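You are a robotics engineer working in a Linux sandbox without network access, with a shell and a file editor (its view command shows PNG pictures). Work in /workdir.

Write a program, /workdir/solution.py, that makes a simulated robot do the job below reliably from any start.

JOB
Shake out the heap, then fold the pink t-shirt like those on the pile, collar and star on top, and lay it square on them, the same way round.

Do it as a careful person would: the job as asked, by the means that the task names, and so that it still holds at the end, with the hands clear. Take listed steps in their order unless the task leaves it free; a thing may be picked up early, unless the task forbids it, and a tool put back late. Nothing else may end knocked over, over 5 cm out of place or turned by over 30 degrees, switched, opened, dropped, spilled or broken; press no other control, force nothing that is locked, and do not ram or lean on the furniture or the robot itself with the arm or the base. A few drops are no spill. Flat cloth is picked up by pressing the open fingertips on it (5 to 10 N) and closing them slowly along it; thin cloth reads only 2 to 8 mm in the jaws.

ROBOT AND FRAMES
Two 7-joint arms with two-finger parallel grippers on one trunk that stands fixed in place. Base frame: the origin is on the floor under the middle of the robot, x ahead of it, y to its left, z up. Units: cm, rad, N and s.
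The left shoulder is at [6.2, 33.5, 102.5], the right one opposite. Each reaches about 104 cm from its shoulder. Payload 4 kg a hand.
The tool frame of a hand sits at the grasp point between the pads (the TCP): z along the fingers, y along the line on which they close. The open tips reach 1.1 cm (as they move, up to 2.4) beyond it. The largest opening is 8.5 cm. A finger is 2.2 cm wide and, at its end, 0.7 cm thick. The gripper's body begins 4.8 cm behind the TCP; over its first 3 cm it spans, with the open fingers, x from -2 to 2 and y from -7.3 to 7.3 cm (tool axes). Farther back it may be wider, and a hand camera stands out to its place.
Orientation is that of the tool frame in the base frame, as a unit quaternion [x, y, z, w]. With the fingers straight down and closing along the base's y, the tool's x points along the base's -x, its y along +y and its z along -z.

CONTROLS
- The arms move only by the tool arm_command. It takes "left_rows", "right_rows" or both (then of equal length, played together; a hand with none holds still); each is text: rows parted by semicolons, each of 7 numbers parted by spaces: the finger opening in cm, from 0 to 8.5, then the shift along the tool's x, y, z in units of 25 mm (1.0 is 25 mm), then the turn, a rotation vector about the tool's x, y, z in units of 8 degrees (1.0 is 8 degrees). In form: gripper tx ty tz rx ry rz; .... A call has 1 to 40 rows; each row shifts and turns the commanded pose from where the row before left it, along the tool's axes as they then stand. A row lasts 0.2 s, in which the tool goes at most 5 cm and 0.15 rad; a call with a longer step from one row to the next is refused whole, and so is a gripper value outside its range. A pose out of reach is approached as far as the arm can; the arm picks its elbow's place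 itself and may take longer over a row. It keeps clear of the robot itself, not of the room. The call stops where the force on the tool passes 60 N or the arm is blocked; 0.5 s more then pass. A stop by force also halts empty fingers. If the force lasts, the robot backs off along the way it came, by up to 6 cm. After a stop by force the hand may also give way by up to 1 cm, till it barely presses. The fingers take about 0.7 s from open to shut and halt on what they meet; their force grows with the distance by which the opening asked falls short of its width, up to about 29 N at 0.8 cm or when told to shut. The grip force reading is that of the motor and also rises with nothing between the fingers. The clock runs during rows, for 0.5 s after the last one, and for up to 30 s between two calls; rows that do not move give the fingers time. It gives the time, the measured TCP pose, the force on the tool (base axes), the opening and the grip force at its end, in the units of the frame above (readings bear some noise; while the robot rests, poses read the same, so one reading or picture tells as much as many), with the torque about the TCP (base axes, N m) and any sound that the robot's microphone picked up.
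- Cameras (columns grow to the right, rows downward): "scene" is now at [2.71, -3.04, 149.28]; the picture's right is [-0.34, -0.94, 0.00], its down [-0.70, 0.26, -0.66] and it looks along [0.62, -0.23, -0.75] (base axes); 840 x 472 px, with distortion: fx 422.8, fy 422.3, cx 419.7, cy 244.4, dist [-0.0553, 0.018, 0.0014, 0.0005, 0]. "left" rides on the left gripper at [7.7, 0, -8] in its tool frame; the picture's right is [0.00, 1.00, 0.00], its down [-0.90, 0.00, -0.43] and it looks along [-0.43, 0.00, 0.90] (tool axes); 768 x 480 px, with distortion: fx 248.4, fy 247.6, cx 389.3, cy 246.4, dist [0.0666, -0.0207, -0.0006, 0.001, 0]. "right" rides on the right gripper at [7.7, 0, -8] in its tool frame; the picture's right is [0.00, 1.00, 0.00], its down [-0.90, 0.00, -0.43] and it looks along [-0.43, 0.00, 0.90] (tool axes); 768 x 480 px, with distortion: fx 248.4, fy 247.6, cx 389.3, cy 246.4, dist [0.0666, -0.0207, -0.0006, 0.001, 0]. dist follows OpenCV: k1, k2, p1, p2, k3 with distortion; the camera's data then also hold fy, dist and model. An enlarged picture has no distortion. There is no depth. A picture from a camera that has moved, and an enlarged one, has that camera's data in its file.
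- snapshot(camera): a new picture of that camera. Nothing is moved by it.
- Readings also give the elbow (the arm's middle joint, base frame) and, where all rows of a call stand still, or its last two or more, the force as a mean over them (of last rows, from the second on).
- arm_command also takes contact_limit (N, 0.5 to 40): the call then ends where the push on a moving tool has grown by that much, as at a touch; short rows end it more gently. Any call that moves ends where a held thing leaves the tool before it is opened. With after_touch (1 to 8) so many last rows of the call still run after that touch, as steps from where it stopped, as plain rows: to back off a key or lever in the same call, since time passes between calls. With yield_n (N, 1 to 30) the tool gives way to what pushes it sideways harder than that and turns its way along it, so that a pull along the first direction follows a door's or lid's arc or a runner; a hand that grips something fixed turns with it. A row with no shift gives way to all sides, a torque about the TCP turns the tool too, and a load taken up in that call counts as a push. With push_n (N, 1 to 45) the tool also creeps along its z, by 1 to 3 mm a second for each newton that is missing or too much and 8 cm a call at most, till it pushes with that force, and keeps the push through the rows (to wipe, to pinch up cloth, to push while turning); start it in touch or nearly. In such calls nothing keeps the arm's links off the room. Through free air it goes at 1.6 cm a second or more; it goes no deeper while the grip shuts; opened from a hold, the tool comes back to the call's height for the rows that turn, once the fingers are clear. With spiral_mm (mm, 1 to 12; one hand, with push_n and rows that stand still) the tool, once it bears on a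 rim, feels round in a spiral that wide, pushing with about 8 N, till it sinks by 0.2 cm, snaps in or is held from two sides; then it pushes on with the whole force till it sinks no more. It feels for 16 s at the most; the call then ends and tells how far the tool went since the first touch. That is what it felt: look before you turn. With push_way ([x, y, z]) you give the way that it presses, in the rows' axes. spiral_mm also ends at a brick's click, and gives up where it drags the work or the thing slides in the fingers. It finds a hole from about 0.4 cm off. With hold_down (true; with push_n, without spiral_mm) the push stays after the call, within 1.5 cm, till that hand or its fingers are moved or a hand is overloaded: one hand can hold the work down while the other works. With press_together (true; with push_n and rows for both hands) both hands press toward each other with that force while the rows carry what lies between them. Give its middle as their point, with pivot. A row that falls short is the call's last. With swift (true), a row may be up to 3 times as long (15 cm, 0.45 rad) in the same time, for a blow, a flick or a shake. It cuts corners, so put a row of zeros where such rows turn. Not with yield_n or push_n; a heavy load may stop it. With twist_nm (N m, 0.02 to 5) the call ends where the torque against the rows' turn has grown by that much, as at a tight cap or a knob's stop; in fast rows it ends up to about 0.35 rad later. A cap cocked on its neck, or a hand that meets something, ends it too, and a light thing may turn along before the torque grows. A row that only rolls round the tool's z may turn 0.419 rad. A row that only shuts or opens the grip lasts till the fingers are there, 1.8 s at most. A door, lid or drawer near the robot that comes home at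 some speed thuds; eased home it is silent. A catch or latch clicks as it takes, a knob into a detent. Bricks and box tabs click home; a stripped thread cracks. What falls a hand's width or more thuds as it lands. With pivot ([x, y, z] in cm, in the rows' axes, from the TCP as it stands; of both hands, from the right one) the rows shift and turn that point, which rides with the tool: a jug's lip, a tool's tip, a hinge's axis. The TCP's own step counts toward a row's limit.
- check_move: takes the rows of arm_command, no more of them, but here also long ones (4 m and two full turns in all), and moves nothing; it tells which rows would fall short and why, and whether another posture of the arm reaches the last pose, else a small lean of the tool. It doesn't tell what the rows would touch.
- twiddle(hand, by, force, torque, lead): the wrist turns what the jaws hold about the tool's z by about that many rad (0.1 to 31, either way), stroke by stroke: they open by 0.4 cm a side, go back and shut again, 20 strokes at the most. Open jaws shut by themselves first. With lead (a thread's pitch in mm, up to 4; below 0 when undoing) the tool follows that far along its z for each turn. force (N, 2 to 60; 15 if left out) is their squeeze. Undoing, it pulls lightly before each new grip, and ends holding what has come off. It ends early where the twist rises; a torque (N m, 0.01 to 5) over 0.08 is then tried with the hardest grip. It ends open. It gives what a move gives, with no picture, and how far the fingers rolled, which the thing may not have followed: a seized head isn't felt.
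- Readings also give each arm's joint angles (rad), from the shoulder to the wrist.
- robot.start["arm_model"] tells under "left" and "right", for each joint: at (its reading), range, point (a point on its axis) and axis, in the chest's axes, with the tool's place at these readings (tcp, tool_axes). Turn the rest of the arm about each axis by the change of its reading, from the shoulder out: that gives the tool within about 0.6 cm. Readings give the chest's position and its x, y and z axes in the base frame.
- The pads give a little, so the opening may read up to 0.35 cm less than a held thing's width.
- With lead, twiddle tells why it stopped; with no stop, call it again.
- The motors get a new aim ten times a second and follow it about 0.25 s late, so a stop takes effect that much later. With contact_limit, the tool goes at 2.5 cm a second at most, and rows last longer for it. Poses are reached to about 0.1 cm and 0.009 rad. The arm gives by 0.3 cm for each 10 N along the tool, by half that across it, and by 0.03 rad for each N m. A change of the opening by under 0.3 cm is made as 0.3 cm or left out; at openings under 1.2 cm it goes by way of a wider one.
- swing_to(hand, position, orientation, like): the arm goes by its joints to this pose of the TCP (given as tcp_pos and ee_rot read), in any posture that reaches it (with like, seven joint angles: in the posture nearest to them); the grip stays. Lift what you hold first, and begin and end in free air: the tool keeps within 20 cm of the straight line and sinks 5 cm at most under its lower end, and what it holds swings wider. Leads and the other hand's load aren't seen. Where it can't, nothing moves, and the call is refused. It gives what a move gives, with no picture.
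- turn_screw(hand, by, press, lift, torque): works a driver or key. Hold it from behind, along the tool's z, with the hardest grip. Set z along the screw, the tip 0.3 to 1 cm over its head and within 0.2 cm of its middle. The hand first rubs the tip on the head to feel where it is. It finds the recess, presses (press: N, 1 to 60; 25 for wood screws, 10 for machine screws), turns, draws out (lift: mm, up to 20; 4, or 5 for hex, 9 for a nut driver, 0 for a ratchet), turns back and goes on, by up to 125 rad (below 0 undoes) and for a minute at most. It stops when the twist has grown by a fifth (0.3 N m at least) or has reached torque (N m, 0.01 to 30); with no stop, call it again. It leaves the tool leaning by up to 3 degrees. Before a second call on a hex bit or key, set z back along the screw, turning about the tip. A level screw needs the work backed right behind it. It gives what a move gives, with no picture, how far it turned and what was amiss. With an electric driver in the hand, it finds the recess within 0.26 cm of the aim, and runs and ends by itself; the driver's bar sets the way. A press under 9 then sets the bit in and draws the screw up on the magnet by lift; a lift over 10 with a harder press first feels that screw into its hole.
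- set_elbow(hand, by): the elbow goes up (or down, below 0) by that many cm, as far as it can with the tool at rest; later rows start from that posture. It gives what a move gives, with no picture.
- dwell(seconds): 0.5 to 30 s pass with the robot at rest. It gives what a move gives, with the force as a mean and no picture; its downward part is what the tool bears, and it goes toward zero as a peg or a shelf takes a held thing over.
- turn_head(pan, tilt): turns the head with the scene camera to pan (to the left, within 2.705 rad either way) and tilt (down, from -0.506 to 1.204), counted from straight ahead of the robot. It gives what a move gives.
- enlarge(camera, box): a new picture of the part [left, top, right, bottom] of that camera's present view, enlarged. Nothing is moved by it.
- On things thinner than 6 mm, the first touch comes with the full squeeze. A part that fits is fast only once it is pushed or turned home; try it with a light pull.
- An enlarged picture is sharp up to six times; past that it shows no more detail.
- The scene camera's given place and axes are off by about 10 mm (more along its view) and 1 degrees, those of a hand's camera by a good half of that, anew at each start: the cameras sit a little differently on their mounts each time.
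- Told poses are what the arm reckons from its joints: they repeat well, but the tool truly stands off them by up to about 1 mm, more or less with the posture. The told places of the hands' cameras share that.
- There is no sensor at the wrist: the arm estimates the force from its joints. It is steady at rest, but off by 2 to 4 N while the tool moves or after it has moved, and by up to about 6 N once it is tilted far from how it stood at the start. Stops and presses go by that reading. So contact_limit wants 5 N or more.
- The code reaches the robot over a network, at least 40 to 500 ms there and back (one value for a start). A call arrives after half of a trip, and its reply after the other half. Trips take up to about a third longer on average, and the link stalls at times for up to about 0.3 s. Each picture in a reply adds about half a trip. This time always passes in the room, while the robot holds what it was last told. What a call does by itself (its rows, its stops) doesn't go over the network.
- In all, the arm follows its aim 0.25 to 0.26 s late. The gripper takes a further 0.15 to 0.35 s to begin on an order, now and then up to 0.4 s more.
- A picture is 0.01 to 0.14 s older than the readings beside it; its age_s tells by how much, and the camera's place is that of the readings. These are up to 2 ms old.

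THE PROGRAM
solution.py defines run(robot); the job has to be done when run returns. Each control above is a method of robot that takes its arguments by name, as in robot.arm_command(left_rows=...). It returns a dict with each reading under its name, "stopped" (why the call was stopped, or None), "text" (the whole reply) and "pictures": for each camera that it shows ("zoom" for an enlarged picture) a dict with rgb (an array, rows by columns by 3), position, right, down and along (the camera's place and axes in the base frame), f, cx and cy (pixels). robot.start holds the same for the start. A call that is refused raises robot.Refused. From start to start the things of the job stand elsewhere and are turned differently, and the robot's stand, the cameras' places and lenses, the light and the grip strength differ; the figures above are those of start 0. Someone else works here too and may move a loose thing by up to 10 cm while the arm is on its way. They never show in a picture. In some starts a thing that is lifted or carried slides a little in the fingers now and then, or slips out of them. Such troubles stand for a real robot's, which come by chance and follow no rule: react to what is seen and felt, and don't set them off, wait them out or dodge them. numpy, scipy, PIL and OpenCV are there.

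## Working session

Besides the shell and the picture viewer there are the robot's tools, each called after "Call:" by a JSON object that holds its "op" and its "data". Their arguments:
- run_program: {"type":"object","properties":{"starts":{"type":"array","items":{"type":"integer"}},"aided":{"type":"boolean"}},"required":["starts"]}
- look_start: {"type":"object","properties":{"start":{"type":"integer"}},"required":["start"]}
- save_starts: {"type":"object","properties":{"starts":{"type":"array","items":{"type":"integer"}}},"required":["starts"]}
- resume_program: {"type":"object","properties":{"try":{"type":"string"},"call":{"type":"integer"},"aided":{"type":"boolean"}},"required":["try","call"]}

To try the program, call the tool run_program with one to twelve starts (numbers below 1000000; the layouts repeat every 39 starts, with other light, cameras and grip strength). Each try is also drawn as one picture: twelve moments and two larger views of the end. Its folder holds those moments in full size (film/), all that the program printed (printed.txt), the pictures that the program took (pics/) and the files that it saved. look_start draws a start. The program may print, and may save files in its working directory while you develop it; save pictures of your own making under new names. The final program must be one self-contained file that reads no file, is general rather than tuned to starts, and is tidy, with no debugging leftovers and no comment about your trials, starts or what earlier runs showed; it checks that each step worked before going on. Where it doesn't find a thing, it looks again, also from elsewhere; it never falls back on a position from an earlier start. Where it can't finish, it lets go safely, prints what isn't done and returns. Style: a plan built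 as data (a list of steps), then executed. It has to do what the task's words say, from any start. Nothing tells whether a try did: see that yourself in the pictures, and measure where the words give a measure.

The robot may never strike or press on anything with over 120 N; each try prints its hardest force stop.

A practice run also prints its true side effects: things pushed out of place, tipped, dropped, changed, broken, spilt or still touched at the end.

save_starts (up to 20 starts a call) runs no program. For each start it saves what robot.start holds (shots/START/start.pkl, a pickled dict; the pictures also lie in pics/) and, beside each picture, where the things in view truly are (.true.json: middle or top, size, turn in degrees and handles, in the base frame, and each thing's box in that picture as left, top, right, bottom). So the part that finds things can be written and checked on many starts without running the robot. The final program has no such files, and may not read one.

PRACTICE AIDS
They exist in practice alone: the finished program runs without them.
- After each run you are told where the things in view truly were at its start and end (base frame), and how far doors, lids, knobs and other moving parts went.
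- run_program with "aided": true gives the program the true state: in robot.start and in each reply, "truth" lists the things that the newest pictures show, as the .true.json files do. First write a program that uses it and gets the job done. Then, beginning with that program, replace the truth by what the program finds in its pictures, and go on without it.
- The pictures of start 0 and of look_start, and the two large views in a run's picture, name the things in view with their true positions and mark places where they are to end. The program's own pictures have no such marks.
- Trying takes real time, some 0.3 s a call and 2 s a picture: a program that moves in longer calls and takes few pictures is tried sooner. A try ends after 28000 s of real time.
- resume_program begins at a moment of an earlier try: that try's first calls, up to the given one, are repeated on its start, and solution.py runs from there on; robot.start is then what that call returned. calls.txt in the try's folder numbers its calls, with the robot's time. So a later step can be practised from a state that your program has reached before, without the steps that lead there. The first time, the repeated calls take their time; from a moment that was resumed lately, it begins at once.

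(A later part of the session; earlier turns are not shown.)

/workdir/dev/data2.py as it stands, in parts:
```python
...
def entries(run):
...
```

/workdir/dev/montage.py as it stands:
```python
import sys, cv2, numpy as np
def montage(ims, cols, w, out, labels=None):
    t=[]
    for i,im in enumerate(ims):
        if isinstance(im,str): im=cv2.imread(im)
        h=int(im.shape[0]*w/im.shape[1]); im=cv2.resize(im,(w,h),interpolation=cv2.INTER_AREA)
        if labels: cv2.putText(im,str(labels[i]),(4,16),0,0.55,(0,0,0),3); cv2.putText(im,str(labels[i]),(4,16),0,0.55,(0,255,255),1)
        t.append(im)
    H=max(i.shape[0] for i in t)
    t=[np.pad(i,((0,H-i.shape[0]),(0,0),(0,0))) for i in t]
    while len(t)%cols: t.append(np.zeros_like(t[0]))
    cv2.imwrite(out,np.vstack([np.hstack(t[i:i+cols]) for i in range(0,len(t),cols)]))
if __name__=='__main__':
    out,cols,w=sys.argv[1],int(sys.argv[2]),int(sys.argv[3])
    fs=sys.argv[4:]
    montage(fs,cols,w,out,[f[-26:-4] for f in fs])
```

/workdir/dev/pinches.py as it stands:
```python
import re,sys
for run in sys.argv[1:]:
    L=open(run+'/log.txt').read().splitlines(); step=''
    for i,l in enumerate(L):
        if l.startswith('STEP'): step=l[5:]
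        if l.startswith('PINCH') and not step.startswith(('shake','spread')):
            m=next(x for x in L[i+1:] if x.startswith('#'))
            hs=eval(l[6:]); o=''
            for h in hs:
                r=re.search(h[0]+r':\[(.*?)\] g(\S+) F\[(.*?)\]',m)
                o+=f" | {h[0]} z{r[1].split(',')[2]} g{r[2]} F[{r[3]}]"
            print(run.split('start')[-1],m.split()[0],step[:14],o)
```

```bash
cd /workdir && sed -n 283,468p src/c_job.py; cat dev/resume.py; cat dev/resume.json; cat /tmp/ed1.py; ls runs | tr '\n' ' '
```

```text
        self.pinch({"right": centred_pinch(heap.near(heap.points.mean(0) + self.chance.uniform(-1, 1, 2)), 20, 0, TABLE + 2.8)})
        self.shake_and_trail("right")

    def shaken_out(self):
        return len(self.holds) >= 2

    def fetch(self):
        """Looks again for a shirt that was not seen on the table, and takes it off the pile if it lies there."""
        self.survey()
        if not self.shirt:
            pile = self.measure_pile()
            if pile and pile.top < self.pile.top + 1:
                raise Trouble("the shirt is not in view")
            self.pinch({"left": centred_pinch(self.pile.frame.origin - (3, 0), 0, 0, self.pile.top + 0.8)})
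            self.shake_and_trail("left")

    def shake_by_corner(self):
        """Lifts the shirt by the corner farthest from where it was held, and shakes it."""
        held = np.mean(self.let_go_at, axis=0) if self.let_go_at else self.shirt.points.mean(0)
        places = [*self.shirt.tips(), (self.shirt.near(self.shirt.points.mean(0)), way(0))]
        choices = [(cost - distance(xy, held) / 5 + 2 * (hand == "left") + self.chance.uniform(0, 0.5), hand, pinch) for xy, inward in places
                   for hand in HANDS for cost, pinch, _ in self.pinch_choices(hand, xy, wrap(2 * bearing(inward)) / 2)]
        if not choices:
            raise Trouble("the shirt is out of reach")
        _, hand, pinch = min(choices, key=lambda choice: choice[0])
        self.pinch({hand: pinch})
        self.shake_and_trail(hand)

    def abreast(self, span, x, height, lean, pace=FAST, lane=None):
        """A leg to where the hands hold the shirt side by side."""
        lane = lane or Frame(np.array([0, self.middle]), 0)
        aside = max(lane.place((x, span / 2))[1] + 8.5 - MIRROR[0][1], 0)
        for lean in range(lean, 80, 2):
            poses = {hand: tips_at(lane.place((x, SIDE[hand] * span / 2 - aside)), TABLE + height, facing(lane.angle - 15 * SIDE[hand], lean))
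                     for hand in HANDS}
            if all(in_reach(hand, pose) for hand, pose in poses.items()):
                break
        return Leg(poses, pace)

    def hold_up(self, pinches, slack, widest, height):
        """Lifts the shirt with both hands, draws it taut and shakes it. Gives its span, its length and whether the star shows."""
        self.pinch(pinches)
        self.laid = None
        lifts = [Leg({hand: raised(self.arms.told[hand], lift) for hand in HANDS}, FAST) for lift in (3, 12)]
        self.arms.move(lifts + [self.abreast(slack, HANG_X, height, 25, 10.0)] + [Leg({}, FAST)])
        self.check_hold(HANDS)
        self.arms.play([self.abreast(widest, HANG_X, height, 25, 1.0)], contact_limit=5)
        span = self.tips("left")[1] - self.tips("right")[1] - 1.0
        log("SPAN", span)  #D
        shake = [self.abreast(span - 1, HANG_X, height + step, 25) for step in (-8, 3, -8)]
        self.arms.move(shake + [self.abreast(span, HANG_X, height, 25)] + [Leg({}, FAST)] * 2)
        self.check_hold(HANDS)
        return span, *self.hang()

    def lay_backwards(self, span, length, lane=None):
        """Lays the hanging shirt down towards the robot."""
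        near = FRONT + (4.5 if length > 33 else 8)
        far = min(BACK - 3, near + length + 7)
        stops = ((far, length + 2, 25), (far, length, 25), (far - 3, length - 3.5, 25), ((far + near) / 2, length / 2 - 2, 25), (near + 1.5, 2, 5), (near, 0.4, 5))
        self.lay([self.abreast(span, *stop, BRISK, lane) for stop in stops])

    def lay_forwards(self, span):
        """Lowers the shirt in front of the table and draws it over the edge, so that it comes to lie smooth."""
        stops = ((FRONT - 7, 45, 10), (FRONT - 7, 16, 0), (FRONT + 5, 9, 0), (HEM_X - 10, 3, 10), (HEM_X - 2.5, 1, 20), (HEM_X - 2, 0.3, 20))
        self.lay([self.abreast(span, *stop, BRISK + 1, self.lane) for stop in stops])

    def lay_sideways(self, span, length, by_hem):
        """Lays the shirt down a quarter turned, with the hem to the left, so that the hands can change sides."""
        left_end = min(self.pile_edge - 7, 8.0)
        start, end = (-20.0, left_end) if by_hem else (left_end, -20.0)

        def at(y, height, turned=1.0):
            line = way(90 + 90 * turned) * span / 2
            centre = np.array([HANG_X + turned * (FRONT + 5 + span / 2 - HANG_X), y])
            lean = np.interp(height, (10, 40), (0, 25))
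            return Leg({"left": carrying("left", centre + line, TABLE + height, -15 + 45 * turned, lean, np.interp(y, (-26, 8), (-35, -15)) * turned),
                        "right": carrying("right", centre - line, TABLE + height, 15 + 25 * turned, 25)}, 8.0)

        way_on = np.sign(end - start)
        legs = [at((self.middle + start) / 2, length + 4, 0.5), at(start, length + 2)]
        if by_hem:
            legs += [at(start - 6, length - 6), at(start - 6, 22), at((start + end) / 2, 9)]
        else:
            legs += [at(start, length), at(start + 3 * way_on, length - 3.5), at(end, length - abs(end - start) - 2)]
        self.lay(legs + [at(end, 2.5), at(end, 0.5)])

    def shows(self, patterns):
        """The frame in which the outline shows one of the patterns, or None; most likely it lies the way it was laid."""
        weights = {None: 1.0} if self.laid is None else {None: 1.3, self.laid: 0.62}
        matches = [(weights[about], *self.shirt.match(pattern, about)) for about in weights for pattern in patterns]
        weight, misfit, frame = min(matches, key=lambda match: match[0] * match[1])
        log("SHOWS", len(patterns), weight, misfit, frame.angle)  #D
        return frame if weight * misfit < 1.1 else None

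    def hem_pinches(self):
        """Pinches of the hem's corners, if the hem shows; one that is hard to get at is taken farther along the hem."""
        if frame := self.shows([HEM]):
            corners = [self.shirt.corner(frame.place((LENGTH, side * HALF_WIDTH)), unit(-1.2 * frame.along - side * frame.across)) for side in (1, -1)]
            corners.sort(key=lambda corner: corner[1])
            for inset in (0, 2.5, 5):
                cost, pinches = self.pair_pinches([corners[0] + inset * unit(corners[1] - corners[0]), corners[1]])
                log("hem", inset, cost)  #D
                if cost < HIGHEST_COST:
                    return pinches

    def shoulder_pinches(self):
        """Pinches of the shoulders, if the top edge shows."""
        if frame := self.shows(TOPS):
            for down, across in ((6.9, 15.0), (6.2, 12.5)):
                cost, pinches = self.pair_pinches([self.shirt.near(frame.place((down, side * across))) for side in (1, -1)])
                log("top", across, cost)  #D
                if cost < HIGHEST_COST:
                    return pinches

    def corner_pinches(self):
        """Pinches of the two ends of a trailed shirt, or of two neighbouring corners of a half open one."""
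        wanted = 60 if self.holds[-1] == "one hand" else 2 * HALF_WIDTH
        choices = []
        for points in itertools.combinations([xy for xy, _ in self.shirt.tips()], 2):
            apart = distance(*points)
            repeated = len(self.let_go_at) == 2 and all(distance(self.let_go_at, point).min() < 6 for point in points)
            if apart > 24 and not repeated:
                like_hem = wanted < 60 and apart < 31 and self.shirt.straight(*points)
                choices.append((abs(apart - wanted) - 4 * like_hem + self.chance.uniform(0, 2 + len(self.holds) / 2), points))
        best = (np.inf, None)
        for misfit, points in sorted(choices, key=lambda choice: choice[0]):
            if misfit < best[0]:
                cost, pinches = self.pair_pinches(points)
                if cost < HIGHEST_COST and misfit + cost / 2 < best[0]:
                    best = (misfit + cost / 2, pinches)
        return best[1]

    def repeats(self, hold):
        return len(list(itertools.takewhile(hold.__eq__, reversed(self.holds))))

    def face_down(self):
        return not self.shirt.star and (self.laid == 0 or area(self.shirt.mask) > 1000)

    def star_ahead(self, pinches):
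        """Whether the star is to be expected on the robot's side when the shirt is lifted by these pinches."""
        left, right = (pinches[hand].xy for hand in HANDS)
        body_beyond = (self.shirt.points.mean(0) - left) @ way(bearing(left - right) - 90) > 0
        return body_beyond == self.face_down()

    def spread_by_hem(self, pinches):
        self.holds.append("hem")
        span, _, star = self.hold_up(pinches, 21, 30, 46)
        if star:
            self.lay_sideways(span, LENGTH - 2, True)
        else:
            self.lay_forwards(span)
        self.laid = 90 if star else 0

    def spread_by_shoulders(self, pinches):
        self.holds.append("shoulders")
        under_collar = self.face_down() and self.star_ahead(pinches)
        span, _, star = self.hold_up(pinches, 23, 34, 43)
        if star or under_collar:
            self.lay_backwards(span, LENGTH - 6.5, self.lane)
        else:
            self.lay_sideways(span, LENGTH - 6.5, False)
        self.laid = 0 if star or under_collar else 90

    def spread_by_corners(self, pinches):
        self.holds.append("corners")
        apart = distance(pinches["left"].xy, pinches["right"].xy)
        span, length, _ = self.hold_up(pinches, apart - 4, min(apart + 12, 54), 38 if apart > 33 else 46)
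        self.lay_backwards(span, np.clip(length, 18, 38))

    def spread(self):
        """Takes the shirt by the best two places that show, and lays it down more open than it was.

        Hem and shoulders take turns, as each hold smooths the other end. The shirt comes to lie face down
        with the hem at the back if it hangs by the hem with the star away, or by the shoulders with the star ahead.
        """
        if not self.shirt:
            return self.fetch()
        self.outline(0.5)
        choices = [(-2.9, self.shake_by_corner, ())]
        if "one hand" in self.holds[-10:]:
            if pinches := self.hem_pinches():
                choices.append((2 * (not self.star_ahead(pinches)) - 1.5 * self.repeats("hem"), self.spread_by_hem, [pinches]))
            if pinches := self.shoulder_pinches():
                choices.append((2 * self.star_ahead(pinches) - 1.5 * self.repeats("shoulders") - 0.1, self.spread_by_shoulders, [pinches]))
            if max(choice[0] for choice in choices) < -1.2 and self.repeats("corners") < 4 and (pinches := self.corner_pinches()):
                choices.append((-1.2, self.spread_by_corners, [pinches]))
import sys,re,json; sys.path.insert(0,'/workdir/dev'); import data2
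cfg=json.load(open('/workdir/dev/resume.json'))[str(START)]
base='/workdir/runs/'+cfg['run']; L=open(base+'/log.txt').read().splitlines()
job.errors=dict(zip(HANDS,[np.array(json.loads(l[6:l.index(']')+1])) for l in L if l.startswith('mount')]))
v=[float(x) for x in re.findall(r'-?[\d.]+',[l for l in L if l.startswith('pile')][0])]
f=Frame(np.array(v[:2]),v[2]); job.pile=Pile(f,v[3],v[4],v[5],f.place(v[6:8]),None)
job.holds=['one hand','one hand','hem']
for l in L:
    if l.startswith(('mount','pile')): log(l)
    if l.startswith('pile'): break
if 'flat' in cfg:
    job.seen=data2.pic([e for e in data2.surveys(base) if e['call']==cfg['flat']][0]); log('flat',job.lies_flat())
VAR.update(cfg.get('var',{})); index=cfg['index']; G['TIME_ALLOWED']=0 if index>2 else 1000
if 'stop' in cfg: del PLAN[cfg['stop']:]
job.survey()
{"22":{"run":"009_start22","flat":72,"index":6,"stop":7,"var":{"centred":0}}}
import re
def sub(f,a,b,n=1):
    s=open(f).read(); assert s.count(a)>=1,(f,a); assert n==0 or s.count(a)==n,(f,a,s.count(a)); open(f,'w').write(s.replace(a,b))
A,B,C=('/workdir/src/'+n+'.py' for n in('a_base','b_see','c_job'))
003_start0 004_start0 004_start5 004_start9 005_start0 005_start1 005_start10 005_start11 005_start2 005_start3 005_start4 005_start5 005_start6 005_start7 005_start8 005_start9 006_start12 006_start13 006_start14 006_start15 006_start16 006_start17 006_start18 006_start19 006_start20 006_start21 006_start22 006_start23 007_start14 008_start14 009_start22 009_start24 009_start25 009_start26 009_start27 009_start28 009_start29 009_start30 009_start31 009_start32 009_start33 009_start34 010_start35 010_start36 010_start37 010_start38 010_start39 010_start40 010_start41 010_start42 010_start43 010_start44 010_start45 010_start46 011_start22 
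```

```bash
cd /workdir && cat dev/v_end.py dev/corners.py dev/v_mid.py dev/data2.py; python dev/corners.py 009 010
```

```text
import data2,sys,glob,numpy as np,cv2
from montage import montage
ims=[];lab=[]
runs=sorted(glob.glob('/workdir/runs/'+sys.argv[2]+'_*'))
rows=[[],[],[]]
for run in runs:
    S=data2.surveys(run); t=run.split('start')[-1]
    idx=[i for i,e in enumerate(S) if any(a.startswith('BUNDLE') for a in e['log']) and e['step'].startswith('fold the hem')]
    if not idx: continue
    i=idx[-1]; j=max(k for k in range(i) if not S[k]['step'].startswith('fold the hem')) if any(not S[k]['step'].startswith('fold the hem') for k in range(i)) else i-1
    y=S[i]['N'][1]+1 if 'N' in S[i] else -5
    rows[0].append((data2.marked(S[j],78.0,8,(44,94,y-15,y+15)),t))
    a=data2.marked(S[i],79.5,8,(44,74,y-15,y+15))
    E=[e for e in data2.entries(run) if e['step'].startswith('lay it') and e['cam']=='left' and e['kind']=='snapshot']
    b=np.zeros_like(a)
    if E:
        e=E[-1]; p=data2.pic(e); x,y=p['position'][0]-2,p['position'][1]; b=data2.marked(e,82.5,8,(x-15,x+15,y-15,y+15))
    rows[1].append((a,t)); rows[2].append((b,t))
ims=[np.vstack([rows[k][i][0][:,:240] for k in range(3)]) for i in range(len(rows[0]))]
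montage(ims,len(ims),min(240,2000//len(ims)),sys.argv[1],[r[1] for r in rows[0]])
import data2,sys,glob,re,numpy as np
sys.path.insert(0,'/workdir'); import solution as S
for run in sorted(sum([glob.glob('/workdir/runs/'+a+'*') for a in sys.argv[1:]],[])):
    E=data2.entries(run); L=[e for e in E if e['step'].startswith('lay it') and 'C' in e]
    if not L: continue
    ln=[l for l in open(run+'/log.txt') if l.startswith('pile')][0]; v=[float(x) for x in re.findall(r'-?[\d.]+',ln)]; P=S.Frame(np.array(v[:2]),v[2])
    b=[e for e in data2.surveys(run) if e['step'].startswith('fold the hem')][-1]; h=[e for e in L if e['kind']=='enlarge'][0]; e=L[-1]
    f=lambda a:' '.join(f'({x:5.1f},{y:5.1f})' for x,y in sorted(a.tolist(),key=lambda q:q[1]))
    print(run[-11:],'table',f(b['C'][:2,:2]-b['N'][:2]),'| hang',f(P.measure(h['C'][:2,:2])-P.measure(h['N'][:2])),'| pile',f(P.measure(e['C'][:2,:2])),np.round(e['C'][:2,2],1),'neck',P.measure(e['N'][:2]).round(1),e['top'])
import data2,sys,glob,numpy as np,cv2
from montage import montage
ims=[];lab=[]
for r in sys.argv[3:]:
    E=[e for e in data2.entries('/workdir/runs/'+r) if e['step'].startswith(sys.argv[2]) and e['kind']=='enlarge']
    for e in E[-4:]:
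        im=cv2.imread(e['file']); h,w=im.shape[:2]; ims.append(im[int(h*.05):int(h*.98),int(w*.2):int(w*.8)]); lab.append(f"{r[-2:]}:{e['call']}")
        print(lab[-1],e['C'][:2].tolist())
montage(ims,4,480,sys.argv[1],lab)
import re,glob,os,json,sys,numpy as np,cv2
sys.path.insert(0,'/workdir/dev'); sys.path.insert(0,'/workdir')
from geo import load,topview,project
from montage import montage
from cal import fixed
def entries(run):
    pics=sorted(f for f in glob.glob(run+'/pics/*.png') if not os.path.basename(f).startswith('000'))
    out=[];i=0;T=None;before=[];err=np.zeros(6);step=''
    for ln in open(run+'/log.txt'):
        ln=ln.rstrip()
        if not ln: continue
        m=re.match(r'  T (\d+) (\w+) (\[\[.*?\]\]) (\[.*?\]) (\S+) (\S+)',ln)
        if m: T=dict(C=np.array(json.loads(m[3])),N=np.array(json.loads(m[4])),open=float(m[5]),top=float(m[6])); continue
        m=re.match(r'  P (\d+) (\w+) (\w+)',ln)
        if m:
            out.append(dict(call=int(m[1]),kind=m[2],cam=m[3],file=pics[i],after=[],before=before,err=err,step=step,**(T or {}))); i+=1; T=None; before=out[-1]['after']
        else:
            if ln.startswith('mount') and not err.any(): err=np.array(json.loads(ln[6:ln.index(']')+1]))
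            if ln.startswith('STEP'): step=ln[5:]
            if out: out[-1]['after'].append(ln)
    return out
def surveys(run):
    E=entries(run); out=[]
    for i,e in enumerate(E):
        if any(a.startswith('SURVEY') for a in e['after']):
            s=E[i-1] if e['cam']=='scene' else e; s['log']=e['after']; out.append(s)
    return out
def pic(e): 
    p=load(e['file']); return fixed(p,e['err']) if e['cam']=='left' and e['kind']=='snapshot' else p
def marked(e,z=77.5,s=5,box=(42,98,-42,22)):
    im=topview(pic(e),z,*box,s=s,grid=False); c=lambda q:(int((box[3]-q[1])*s),int((box[1]-q[0])*s))
    if 'C' in e:
        for k,q in enumerate(list(e['C'])+[e['N']]): cv2.circle(im,c(q),3,[(255,0,0),(255,0,0),(0,255,0),(0,255,0),(0,255,255)][k],-1 if q[2]>77.45 else 1)
    for a in e.get('log',[]):
        if a.startswith('PINCH'):
            for v in eval(a[6:]).values(): cv2.drawMarker(im,c(v[0]),(0,0,0),1,9,2)
    return im
def label(e): return f"{e['call']} "+' '.join(a.split()[0] for a in e.get('log',[]) if a.split()[0] in('HEM','TOP','PAIR','SINGLE','TROUBLE'))
def story(runs,out,cols=8,w=230,pick=lambda e:True):
    ims=[];lab=[]
    for run in runs:
        S=[e for e in surveys(run) if pick(e)]
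        for e in S: ims.append(marked(e)); lab.append(run.split('start')[-1]+':'+label(e))
        while len(ims)%cols: ims.append(np.zeros_like(ims[0])); lab.append('')
    montage(ims,cols,w,out,lab)
009_start22 table (  7.9, -5.2) ( 11.9,  2.3) | hang ( -3.6, -6.2) ( -3.3,  5.4) | pile (  3.6, -7.1) (  2.9,  8.7) [82.  82.1] neck [13.2 -0.3] 85.1
009_start26 table (  9.8, -5.9) (  5.0,  2.1) | hang ( -1.0,-10.3) ( -1.9,  3.5) | pile (  4.6, -5.5) (  3.8,  6.7) [81.7 81.7] neck [12.7  2.3] 84.8
009_start29 table ( 12.4, -4.1) (  6.1,  2.5) | hang ( -2.3, -6.5) ( -3.9,  6.2) | pile (  3.2,-10.9) (  6.1,  6.6) [82.4 83. ] neck [13.  -1.3] 84.8
009_start32 table (  6.2, -5.9) (  5.3,  4.2) | hang (  1.1,-10.0) ( -0.7,  7.2) | pile (  5.6,-11.9) (  4.8,  7.7) [82.6 80.2] neck [ 9.9 -1.2] 84.7
010_start35 table (  0.6, -5.0) (  0.5,  1.7) | hang ( -2.2, -6.8) ( -2.7,  9.4) | pile (  6.4, -7.1) (  8.0, 11.3) [80.3 83.1] neck [10.3 -0.7] 85.2
010_start36 table (  4.3, -4.6) (  0.4,  5.0) | hang ( -2.5, -5.2) ( -2.5, 10.6) | pile (  6.7, -5.5) (  7.9, 10.7) [79.1 82.1] neck [11.3  0.8] 84.9
010_start37 table ( -0.3, -6.9) ( -2.2,  6.0) | hang ( -1.7,-10.5) ( -4.7,  8.6) | pile (  8.0,-10.7) (  6.4, 10.7) [81.9 80. ] neck [9.5 1.7] 85.1
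010_start38 table (  1.2, -6.9) ( -0.4,  4.2) | hang ( -0.9,-11.2) ( -2.6,  6.6) | pile (  8.7,-10.4) (  6.7,  8.7) [82.1 79.4] neck [10.9  1.1] 84.8
010_start39 table ( -0.5, -5.3) ( -1.1,  3.4) | hang ( -3.2, -6.6) ( -2.9,  6.9) | pile (  7.5, -6.6) (  8.0,  8.7) [82.1 82.6] neck [10.6 -0.4] 84.9
010_start40 table (  1.9, -5.0) (  0.1,  4.4) | hang ( -2.4, -5.3) ( -3.8, 10.8) | pile (  6.9, -5.3) (  6.9, 11.3) [78.2 82.6] neck [11.7  0. ] 85.0
010_start41 table ( -1.0, -6.7) ( -0.4,  5.1) | hang ( -0.7,-10.8) ( -2.1,  9.7) | pile (  6.9,-10.5) (  7.5, 11.3) [80.8 77.4] neck [9.8 0.1] 84.6
010_start42 table (  2.9, -2.7) ( -1.1,  3.8) | hang ( -2.4, -5.9) ( -2.1,  6.6) | pile (  5.8, -6.1) (  7.7,  8.3) [82.7 83.3] neck [10.2  0.2] 85.0
010_start43 table (  4.1, -7.1) (  0.9,  3.4) | hang ( -1.5,-10.9) ( -2.2,  8.6) | pile (  5.6,-11.2) (  7.7, 12.7) [77.3 78.2] neck [12.4  1.7] 84.6
010_start44 table (  3.6, -7.0) (  3.3,  4.0) | hang ( -0.6, -4.7) ( -4.3, 12.2) | pile (  7.3, -5.6) (  4.2, 10.6) [78.4 81.8] neck [12.5 -0. ] 84.8
010_start45 table ( -0.1, -6.6) ( -1.3,  6.2) | hang ( -3.8, -6.4) ( -2.3,  8.8) | pile (  6.1, -9.1) (  6.6,  9.5) [82.6 81.4] neck [10.8 -1.9] 85.1
010_start46 table (  2.6, -7.8) (  1.2,  3.3) | hang ( -3.3, -8.9) ( -3.9,  8.2) | pile (  4.6,-11.4) (  7.1,  8.0) [81.7 82.7] neck [11.5 -0.8] 84.7
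```

```bash
cd /workdir/dev && python v_end.py ../view/end010.png 010; ls ../runs/010_start41 ../runs/010_start41/film; python - <<'E'
import data2,cv2,numpy as np
from montage import montage
E=[e for e in data2.entries('/workdir/runs/010_start41') if e['kind']=='enlarge']
ims=[cv2.imread(e['file']) for e in E[-6:]]
montage(ims,3,640,'../view/p41.png',[str(e['call']) for e in E[-6:]])
E
```

```text
../runs/010_start41:
calls.txt
film
film.png
log.txt
pics
printed.txt
solution.py

../runs/010_start41/film:
00_0s.png
01_26s.png
02_47s.png
03_57s.png
04_79s.png
05_86s.png
06_106s.png
07_118s.png
08_142s.png
09_165s.png
10_189s.png
11_213s.png
```

View /workdir/view/end010.png

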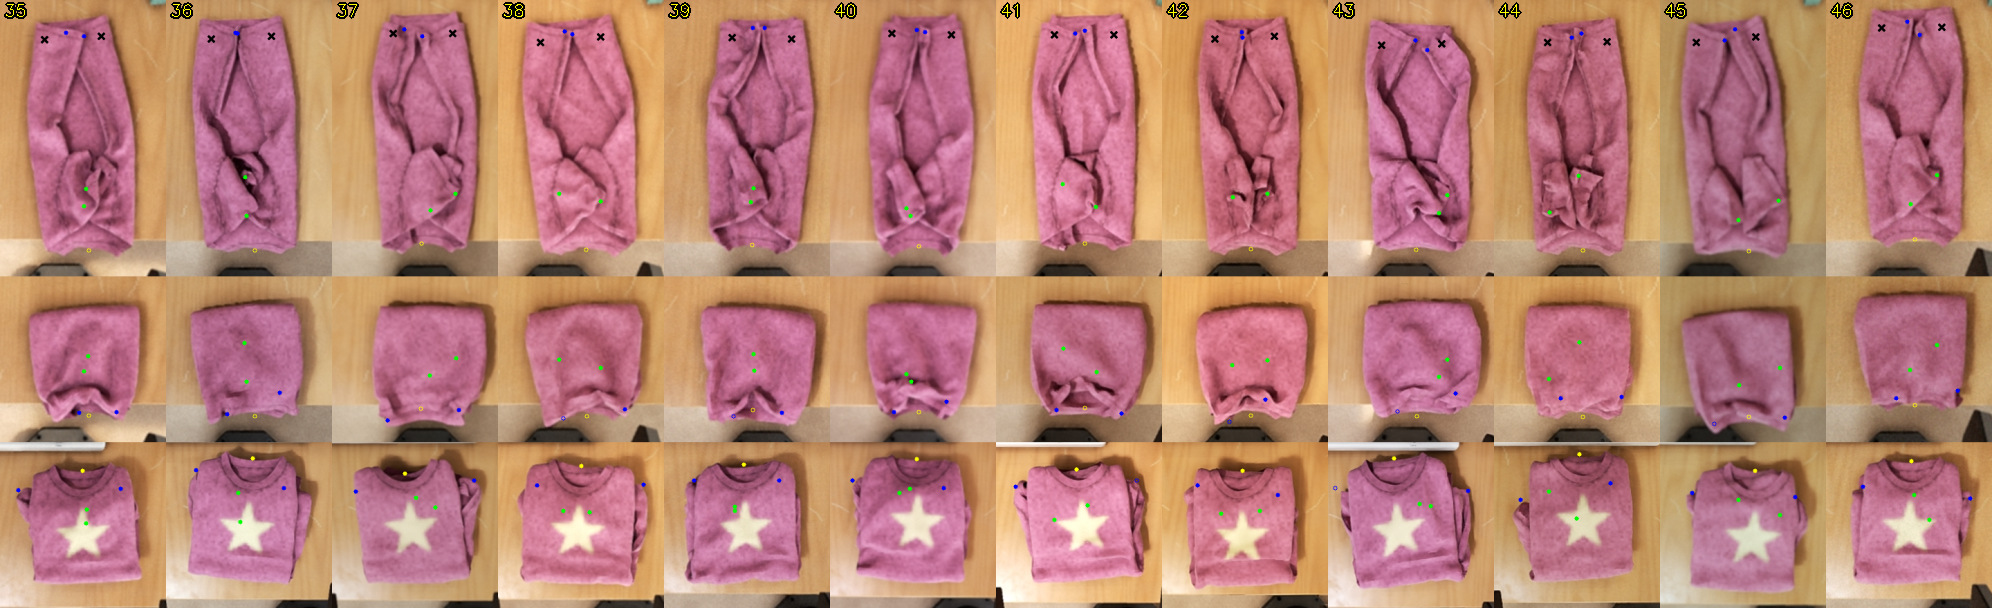

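View /workdir/view/p41.png

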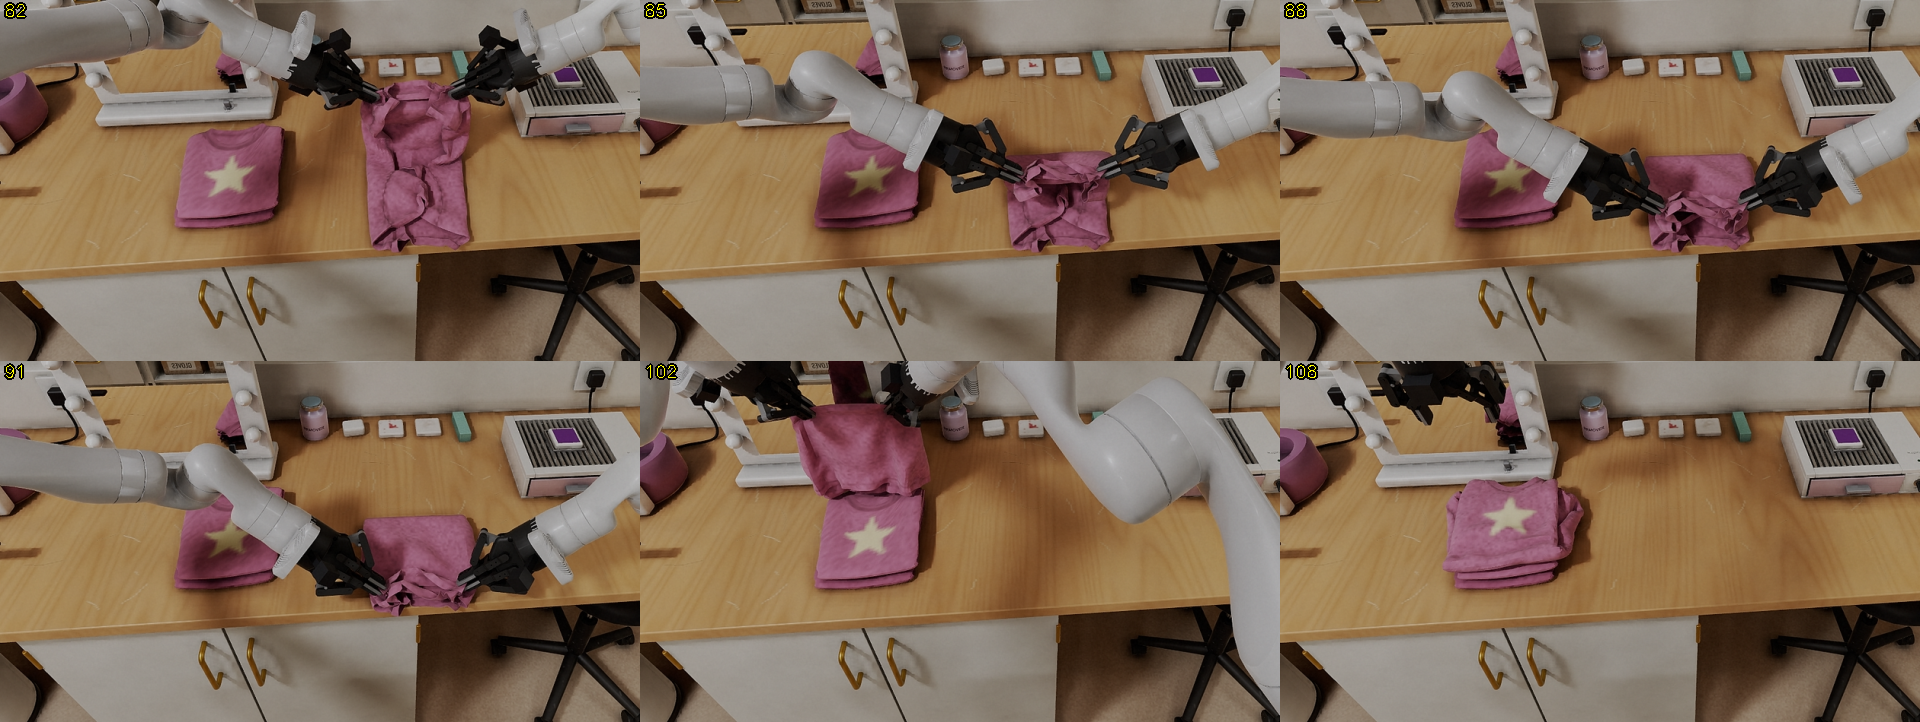

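```bash
cd /workdir/dev && which gcc g++ cc clang; python -c "import numba" ; cat > cmid.py <<'E'
import data2,sys,glob,re,json,numpy as np
from scipy.spatial.transform import Rotation as R
for run in sorted(sum([glob.glob('/workdir/runs/'+a+'*') for a in sys.argv[1:]],[])):
    E=data2.entries(run); out=[]
    for e in E:
        if e['step'].startswith('fold the hem') and e['kind']=='enlarge' and 'C' in e:
            ln=[b for b in e['before'] if b.startswith('#') and 'l:' in b and 'r:' in b]
            if not ln: continue
            l=np.array(json.loads(re.search(r'l:(\[.*?\])',ln[-1])[1])); r=np.array(json.loads(re.search(r'r:(\[.*?\])',ln[-1])[1]))
            C=e['C'][:2]; C=C[np.argsort(C[:,1])]; m=(l+r)/2
            out.append(f"h{m[2]-77:4.1f} w{(l[1]-r[1])/2:3.1f} "+' '.join('(%4.1f %4.1f %4.1f)'%tuple(c-m) for c in C))
    print(run[-2:],' | '.join(out[-4:]))
E
python cmid.py 010; python pinches.py ../runs/010_start3[5-9] | grep -i hem | head
```

```text
35 h17.9 w8.0 (-2.1 -2.3 -5.3) ( 2.5  0.9 -2.0) | h12.8 w7.3 (-2.5 -4.0 -6.7) ( 0.7  0.1 -2.8) | h 9.3 w6.1 (-2.1 -3.7 -7.3) ( 0.3 -0.0 -4.2) | h 5.0 w7.9 (-1.7 -5.1 -3.9) (-1.6  1.4 -3.5)
36 h17.9 w8.2 (-0.1 -1.9 -2.4) ( 2.1  2.1 -2.3) | h12.9 w8.3 (-1.4 -4.5 -8.2) (-2.9  2.5 -4.1) | h 9.3 w8.2 ( 0.5 -4.9 -7.5) (-2.2  3.3 -4.6) | h 5.1 w8.1 ( 1.1 -5.1 -3.6) (-2.6  4.5 -2.6)
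37 h17.8 w8.2 (-2.4 -3.2 -4.7) (-0.5  4.9 -0.8) | h12.8 w8.2 (-1.2 -4.2 -6.0) (-1.5  5.5 -1.3) | h 9.3 w8.1 (-1.2 -4.7 -6.5) (-1.7  5.7 -1.5) | h 5.0 w8.0 (-1.3 -5.9 -3.8) (-1.7  5.6 -1.6)
38 h17.8 w8.5 (-0.9 -1.6 -2.3) ( 1.1  1.2 -2.9) | h12.7 w8.0 (-2.1 -4.4 -7.0) (-4.5  3.1 -5.1) | h 9.2 w6.8 (-1.7 -5.5 -7.2) (-3.6  3.6 -6.3) | h 4.9 w8.5 (-1.1 -6.8 -3.3) (-2.9  4.4 -4.9)
39 h17.8 w8.5 (-1.2 -2.2 -3.0) (-1.1  2.9 -0.1) | h12.7 w7.9 (-2.6 -3.0 -4.4) (-3.9  3.7 -3.7) | h 9.2 w6.8 (-2.7 -2.4 -5.0) (-3.5  3.4 -5.3) | h 4.9 w8.4 (-1.9 -4.5 -3.3) (-2.6  4.1 -4.5)
40 h17.9 w7.3 (-2.7 -0.2 -4.6) ( 1.7  2.9 -1.5) | h12.8 w7.4 (-4.0 -3.6 -6.9) (-0.2  2.9 -1.0) | h 9.4 w7.4 (-2.0 -4.4 -7.0) (-0.9  2.8 -2.0) | h 5.0 w7.2 (-1.0 -4.6 -3.9) (-1.1  3.5 -2.2)
41 h17.8 w8.4 (-2.1 -2.1 -3.3) (-0.8  4.2 -2.0) | h12.8 w8.4 (-2.8 -3.8 -5.5) (-1.2  4.5 -2.7) | h 9.3 w8.3 (-2.9 -4.4 -6.0) (-1.6  5.0 -3.0) | h 5.0 w8.2 (-2.9 -6.3 -3.8) (-2.0  5.6 -3.0)
42 h17.9 w8.3 (-1.9 -2.5 -6.5) (-1.5  1.1 -2.4) | h12.8 w7.8 (-0.6 -2.7 -7.5) (-4.2  2.6 -4.7) | h 9.3 w6.5 ( 0.3 -2.6 -7.6) (-3.0  1.5 -5.5) | h 5.0 w8.2 ( 1.0 -2.5 -3.8) (-3.2  3.8 -5.1)
43 h17.9 w8.4 (-0.3 -5.6 -2.5) (-1.4  2.2  0.2) | h12.8 w7.8 (-0.2 -5.4 -2.7) (-4.2  3.0 -4.5) | h 9.3 w6.6 ( 0.0 -4.4 -3.0) (-4.3  3.1 -5.3) | h 5.0 w8.4 ( 0.1 -6.5 -3.0) (-3.6  4.0 -4.7)
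44 h17.9 w8.3 ( 1.5 -1.9 -1.6) ( 0.9  2.1 -2.9) | h12.9 w8.4 (-2.3 -5.9 -9.1) (-0.4  2.7 -6.1) | h 9.4 w8.3 (-0.1 -7.5 -8.0) (-0.3  2.8 -5.7) | h 5.1 w8.2 ( 0.6 -7.5 -3.8) ( 0.3  3.3 -2.7)
45 h17.7 w8.0 (-2.5 -4.2 -1.3) (-2.1  3.0 -0.8) | h12.7 w8.2 (-2.5 -6.2 -3.9) (-3.2  3.7 -3.1) | h 9.2 w8.1 (-2.0 -6.9 -7.8) (-3.6  4.9 -5.2) | h 4.9 w8.0 (-1.2 -7.1 -3.9) (-2.6  5.7 -5.9)
46 h17.8 w8.6 (-4.1 -5.8 -4.4) (-0.1  1.7 -2.9) | h12.8 w7.9 (-2.2 -7.0 -6.5) (-1.9  2.4 -5.8) | h 9.2 w6.7 (-0.5 -6.6 -6.6) (-1.0  2.1 -6.9) | h 4.9 w8.5 ( 0.4 -7.6 -3.4) (-1.1  3.2 -4.3)
35 #88 turn the hem's  | l z 79.71 g0.36 F[1.8, 0.0, 3.4] | r z 79.81 g0.28 F[0.0, -4.0, 1.4]
35 #110 fold the hem t  | l z 79.98 g0.6 F[1.2, -0.9, 4.3] | r z 79.97 g0.48 F[-1.8, -1.0, 2.4]
36 #64 turn the hem's  | l z 79.82 g0.2 F[0.0, 2.4, 6.4] | r z 79.76 g0.24 F[0.0, -1.6, 3.6]
36 #88 fold the hem t  | l z 79.94 g0.2 F[-1.1, 4.6, 5.0] | r z 79.98 g0.2 F[0.6, -1.7, 4.2]
37 #56 turn the hem's  | l z 79.83 g0.2 F[2.8, 0.8, 1.6] | r z 79.83 g0.35 F[-1.1, -1.6, 3.5]
37 #78 fold the hem t  | l z 79.95 g0.4 F[1.2, -2.9, 4.8] | r z 79.95 g0.47 F[-1.3, 2.0, 7.1]
38 #72 turn the hem's  | l z 79.83 g0.19 F[-1.8, 1.2, 4.0] | r z 79.78 g0.19 F[-0.6, 2.8, 5.4]
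38 #98 fold the hem t  | l z 79.97 g0.4 F[-0.5, 3.3, 6.0] | r z 79.89 g0.19 F[1.7, 2.7, 4.6]
39 #64 turn the hem's  | l z 79.79 g0.21 F[0.2, 2.0, 2.1] | r z 79.81 g0.21 F[1.5, -2.5, 5.0]
39 #92 fold the hem t  | l z 79.89 g0.35 F[-1.3, 0.0, 5.1] | r z 79.87 g0.53 F[2.5, 0.3, 4.2]which: no gcc in (/usr/local/sbin:/usr/local/bin:/usr/sbin:/usr/bin:/sbin:/bin)
which: no g++ in (/usr/local/sbin:/usr/local/bin:/usr/sbin:/usr/bin:/sbin:/bin)
which: no cc in (/usr/local/sbin:/usr/local/bin:/usr/sbin:/usr/bin:/sbin:/bin)
which: no clang in (/usr/local/sbin:/usr/local/bin:/usr/sbin:/usr/bin:/sbin:/bin)
Traceback (most recent call last):
  File "<string>", line 1, in <module>
    import numba
ModuleNotFoundError: No module named 'numba'
```

```bash
cd /workdir/dev && python - <<'E'
import data2,cv2,numpy as np
from montage import montage
ims=[];lab=[]
for r in ('42','43','40'):
    E=[e for e in data2.entries('/workdir/runs/010_start'+r) if e['kind']=='enlarge' and e['step'].startswith('fold the hem')]
    for e in E[-4:]:
        im=cv2.imread(e['file']); h,w=im.shape[:2]; ims.append(im[int(h*.15):int(h*.78),int(w*.47):int(w*.85)]); lab.append(r+':'+str(e['call']))
print(im.shape)
montage(ims,4,480,'../view/mid.png',lab)
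E
```

```text
(475, 840, 3)
```

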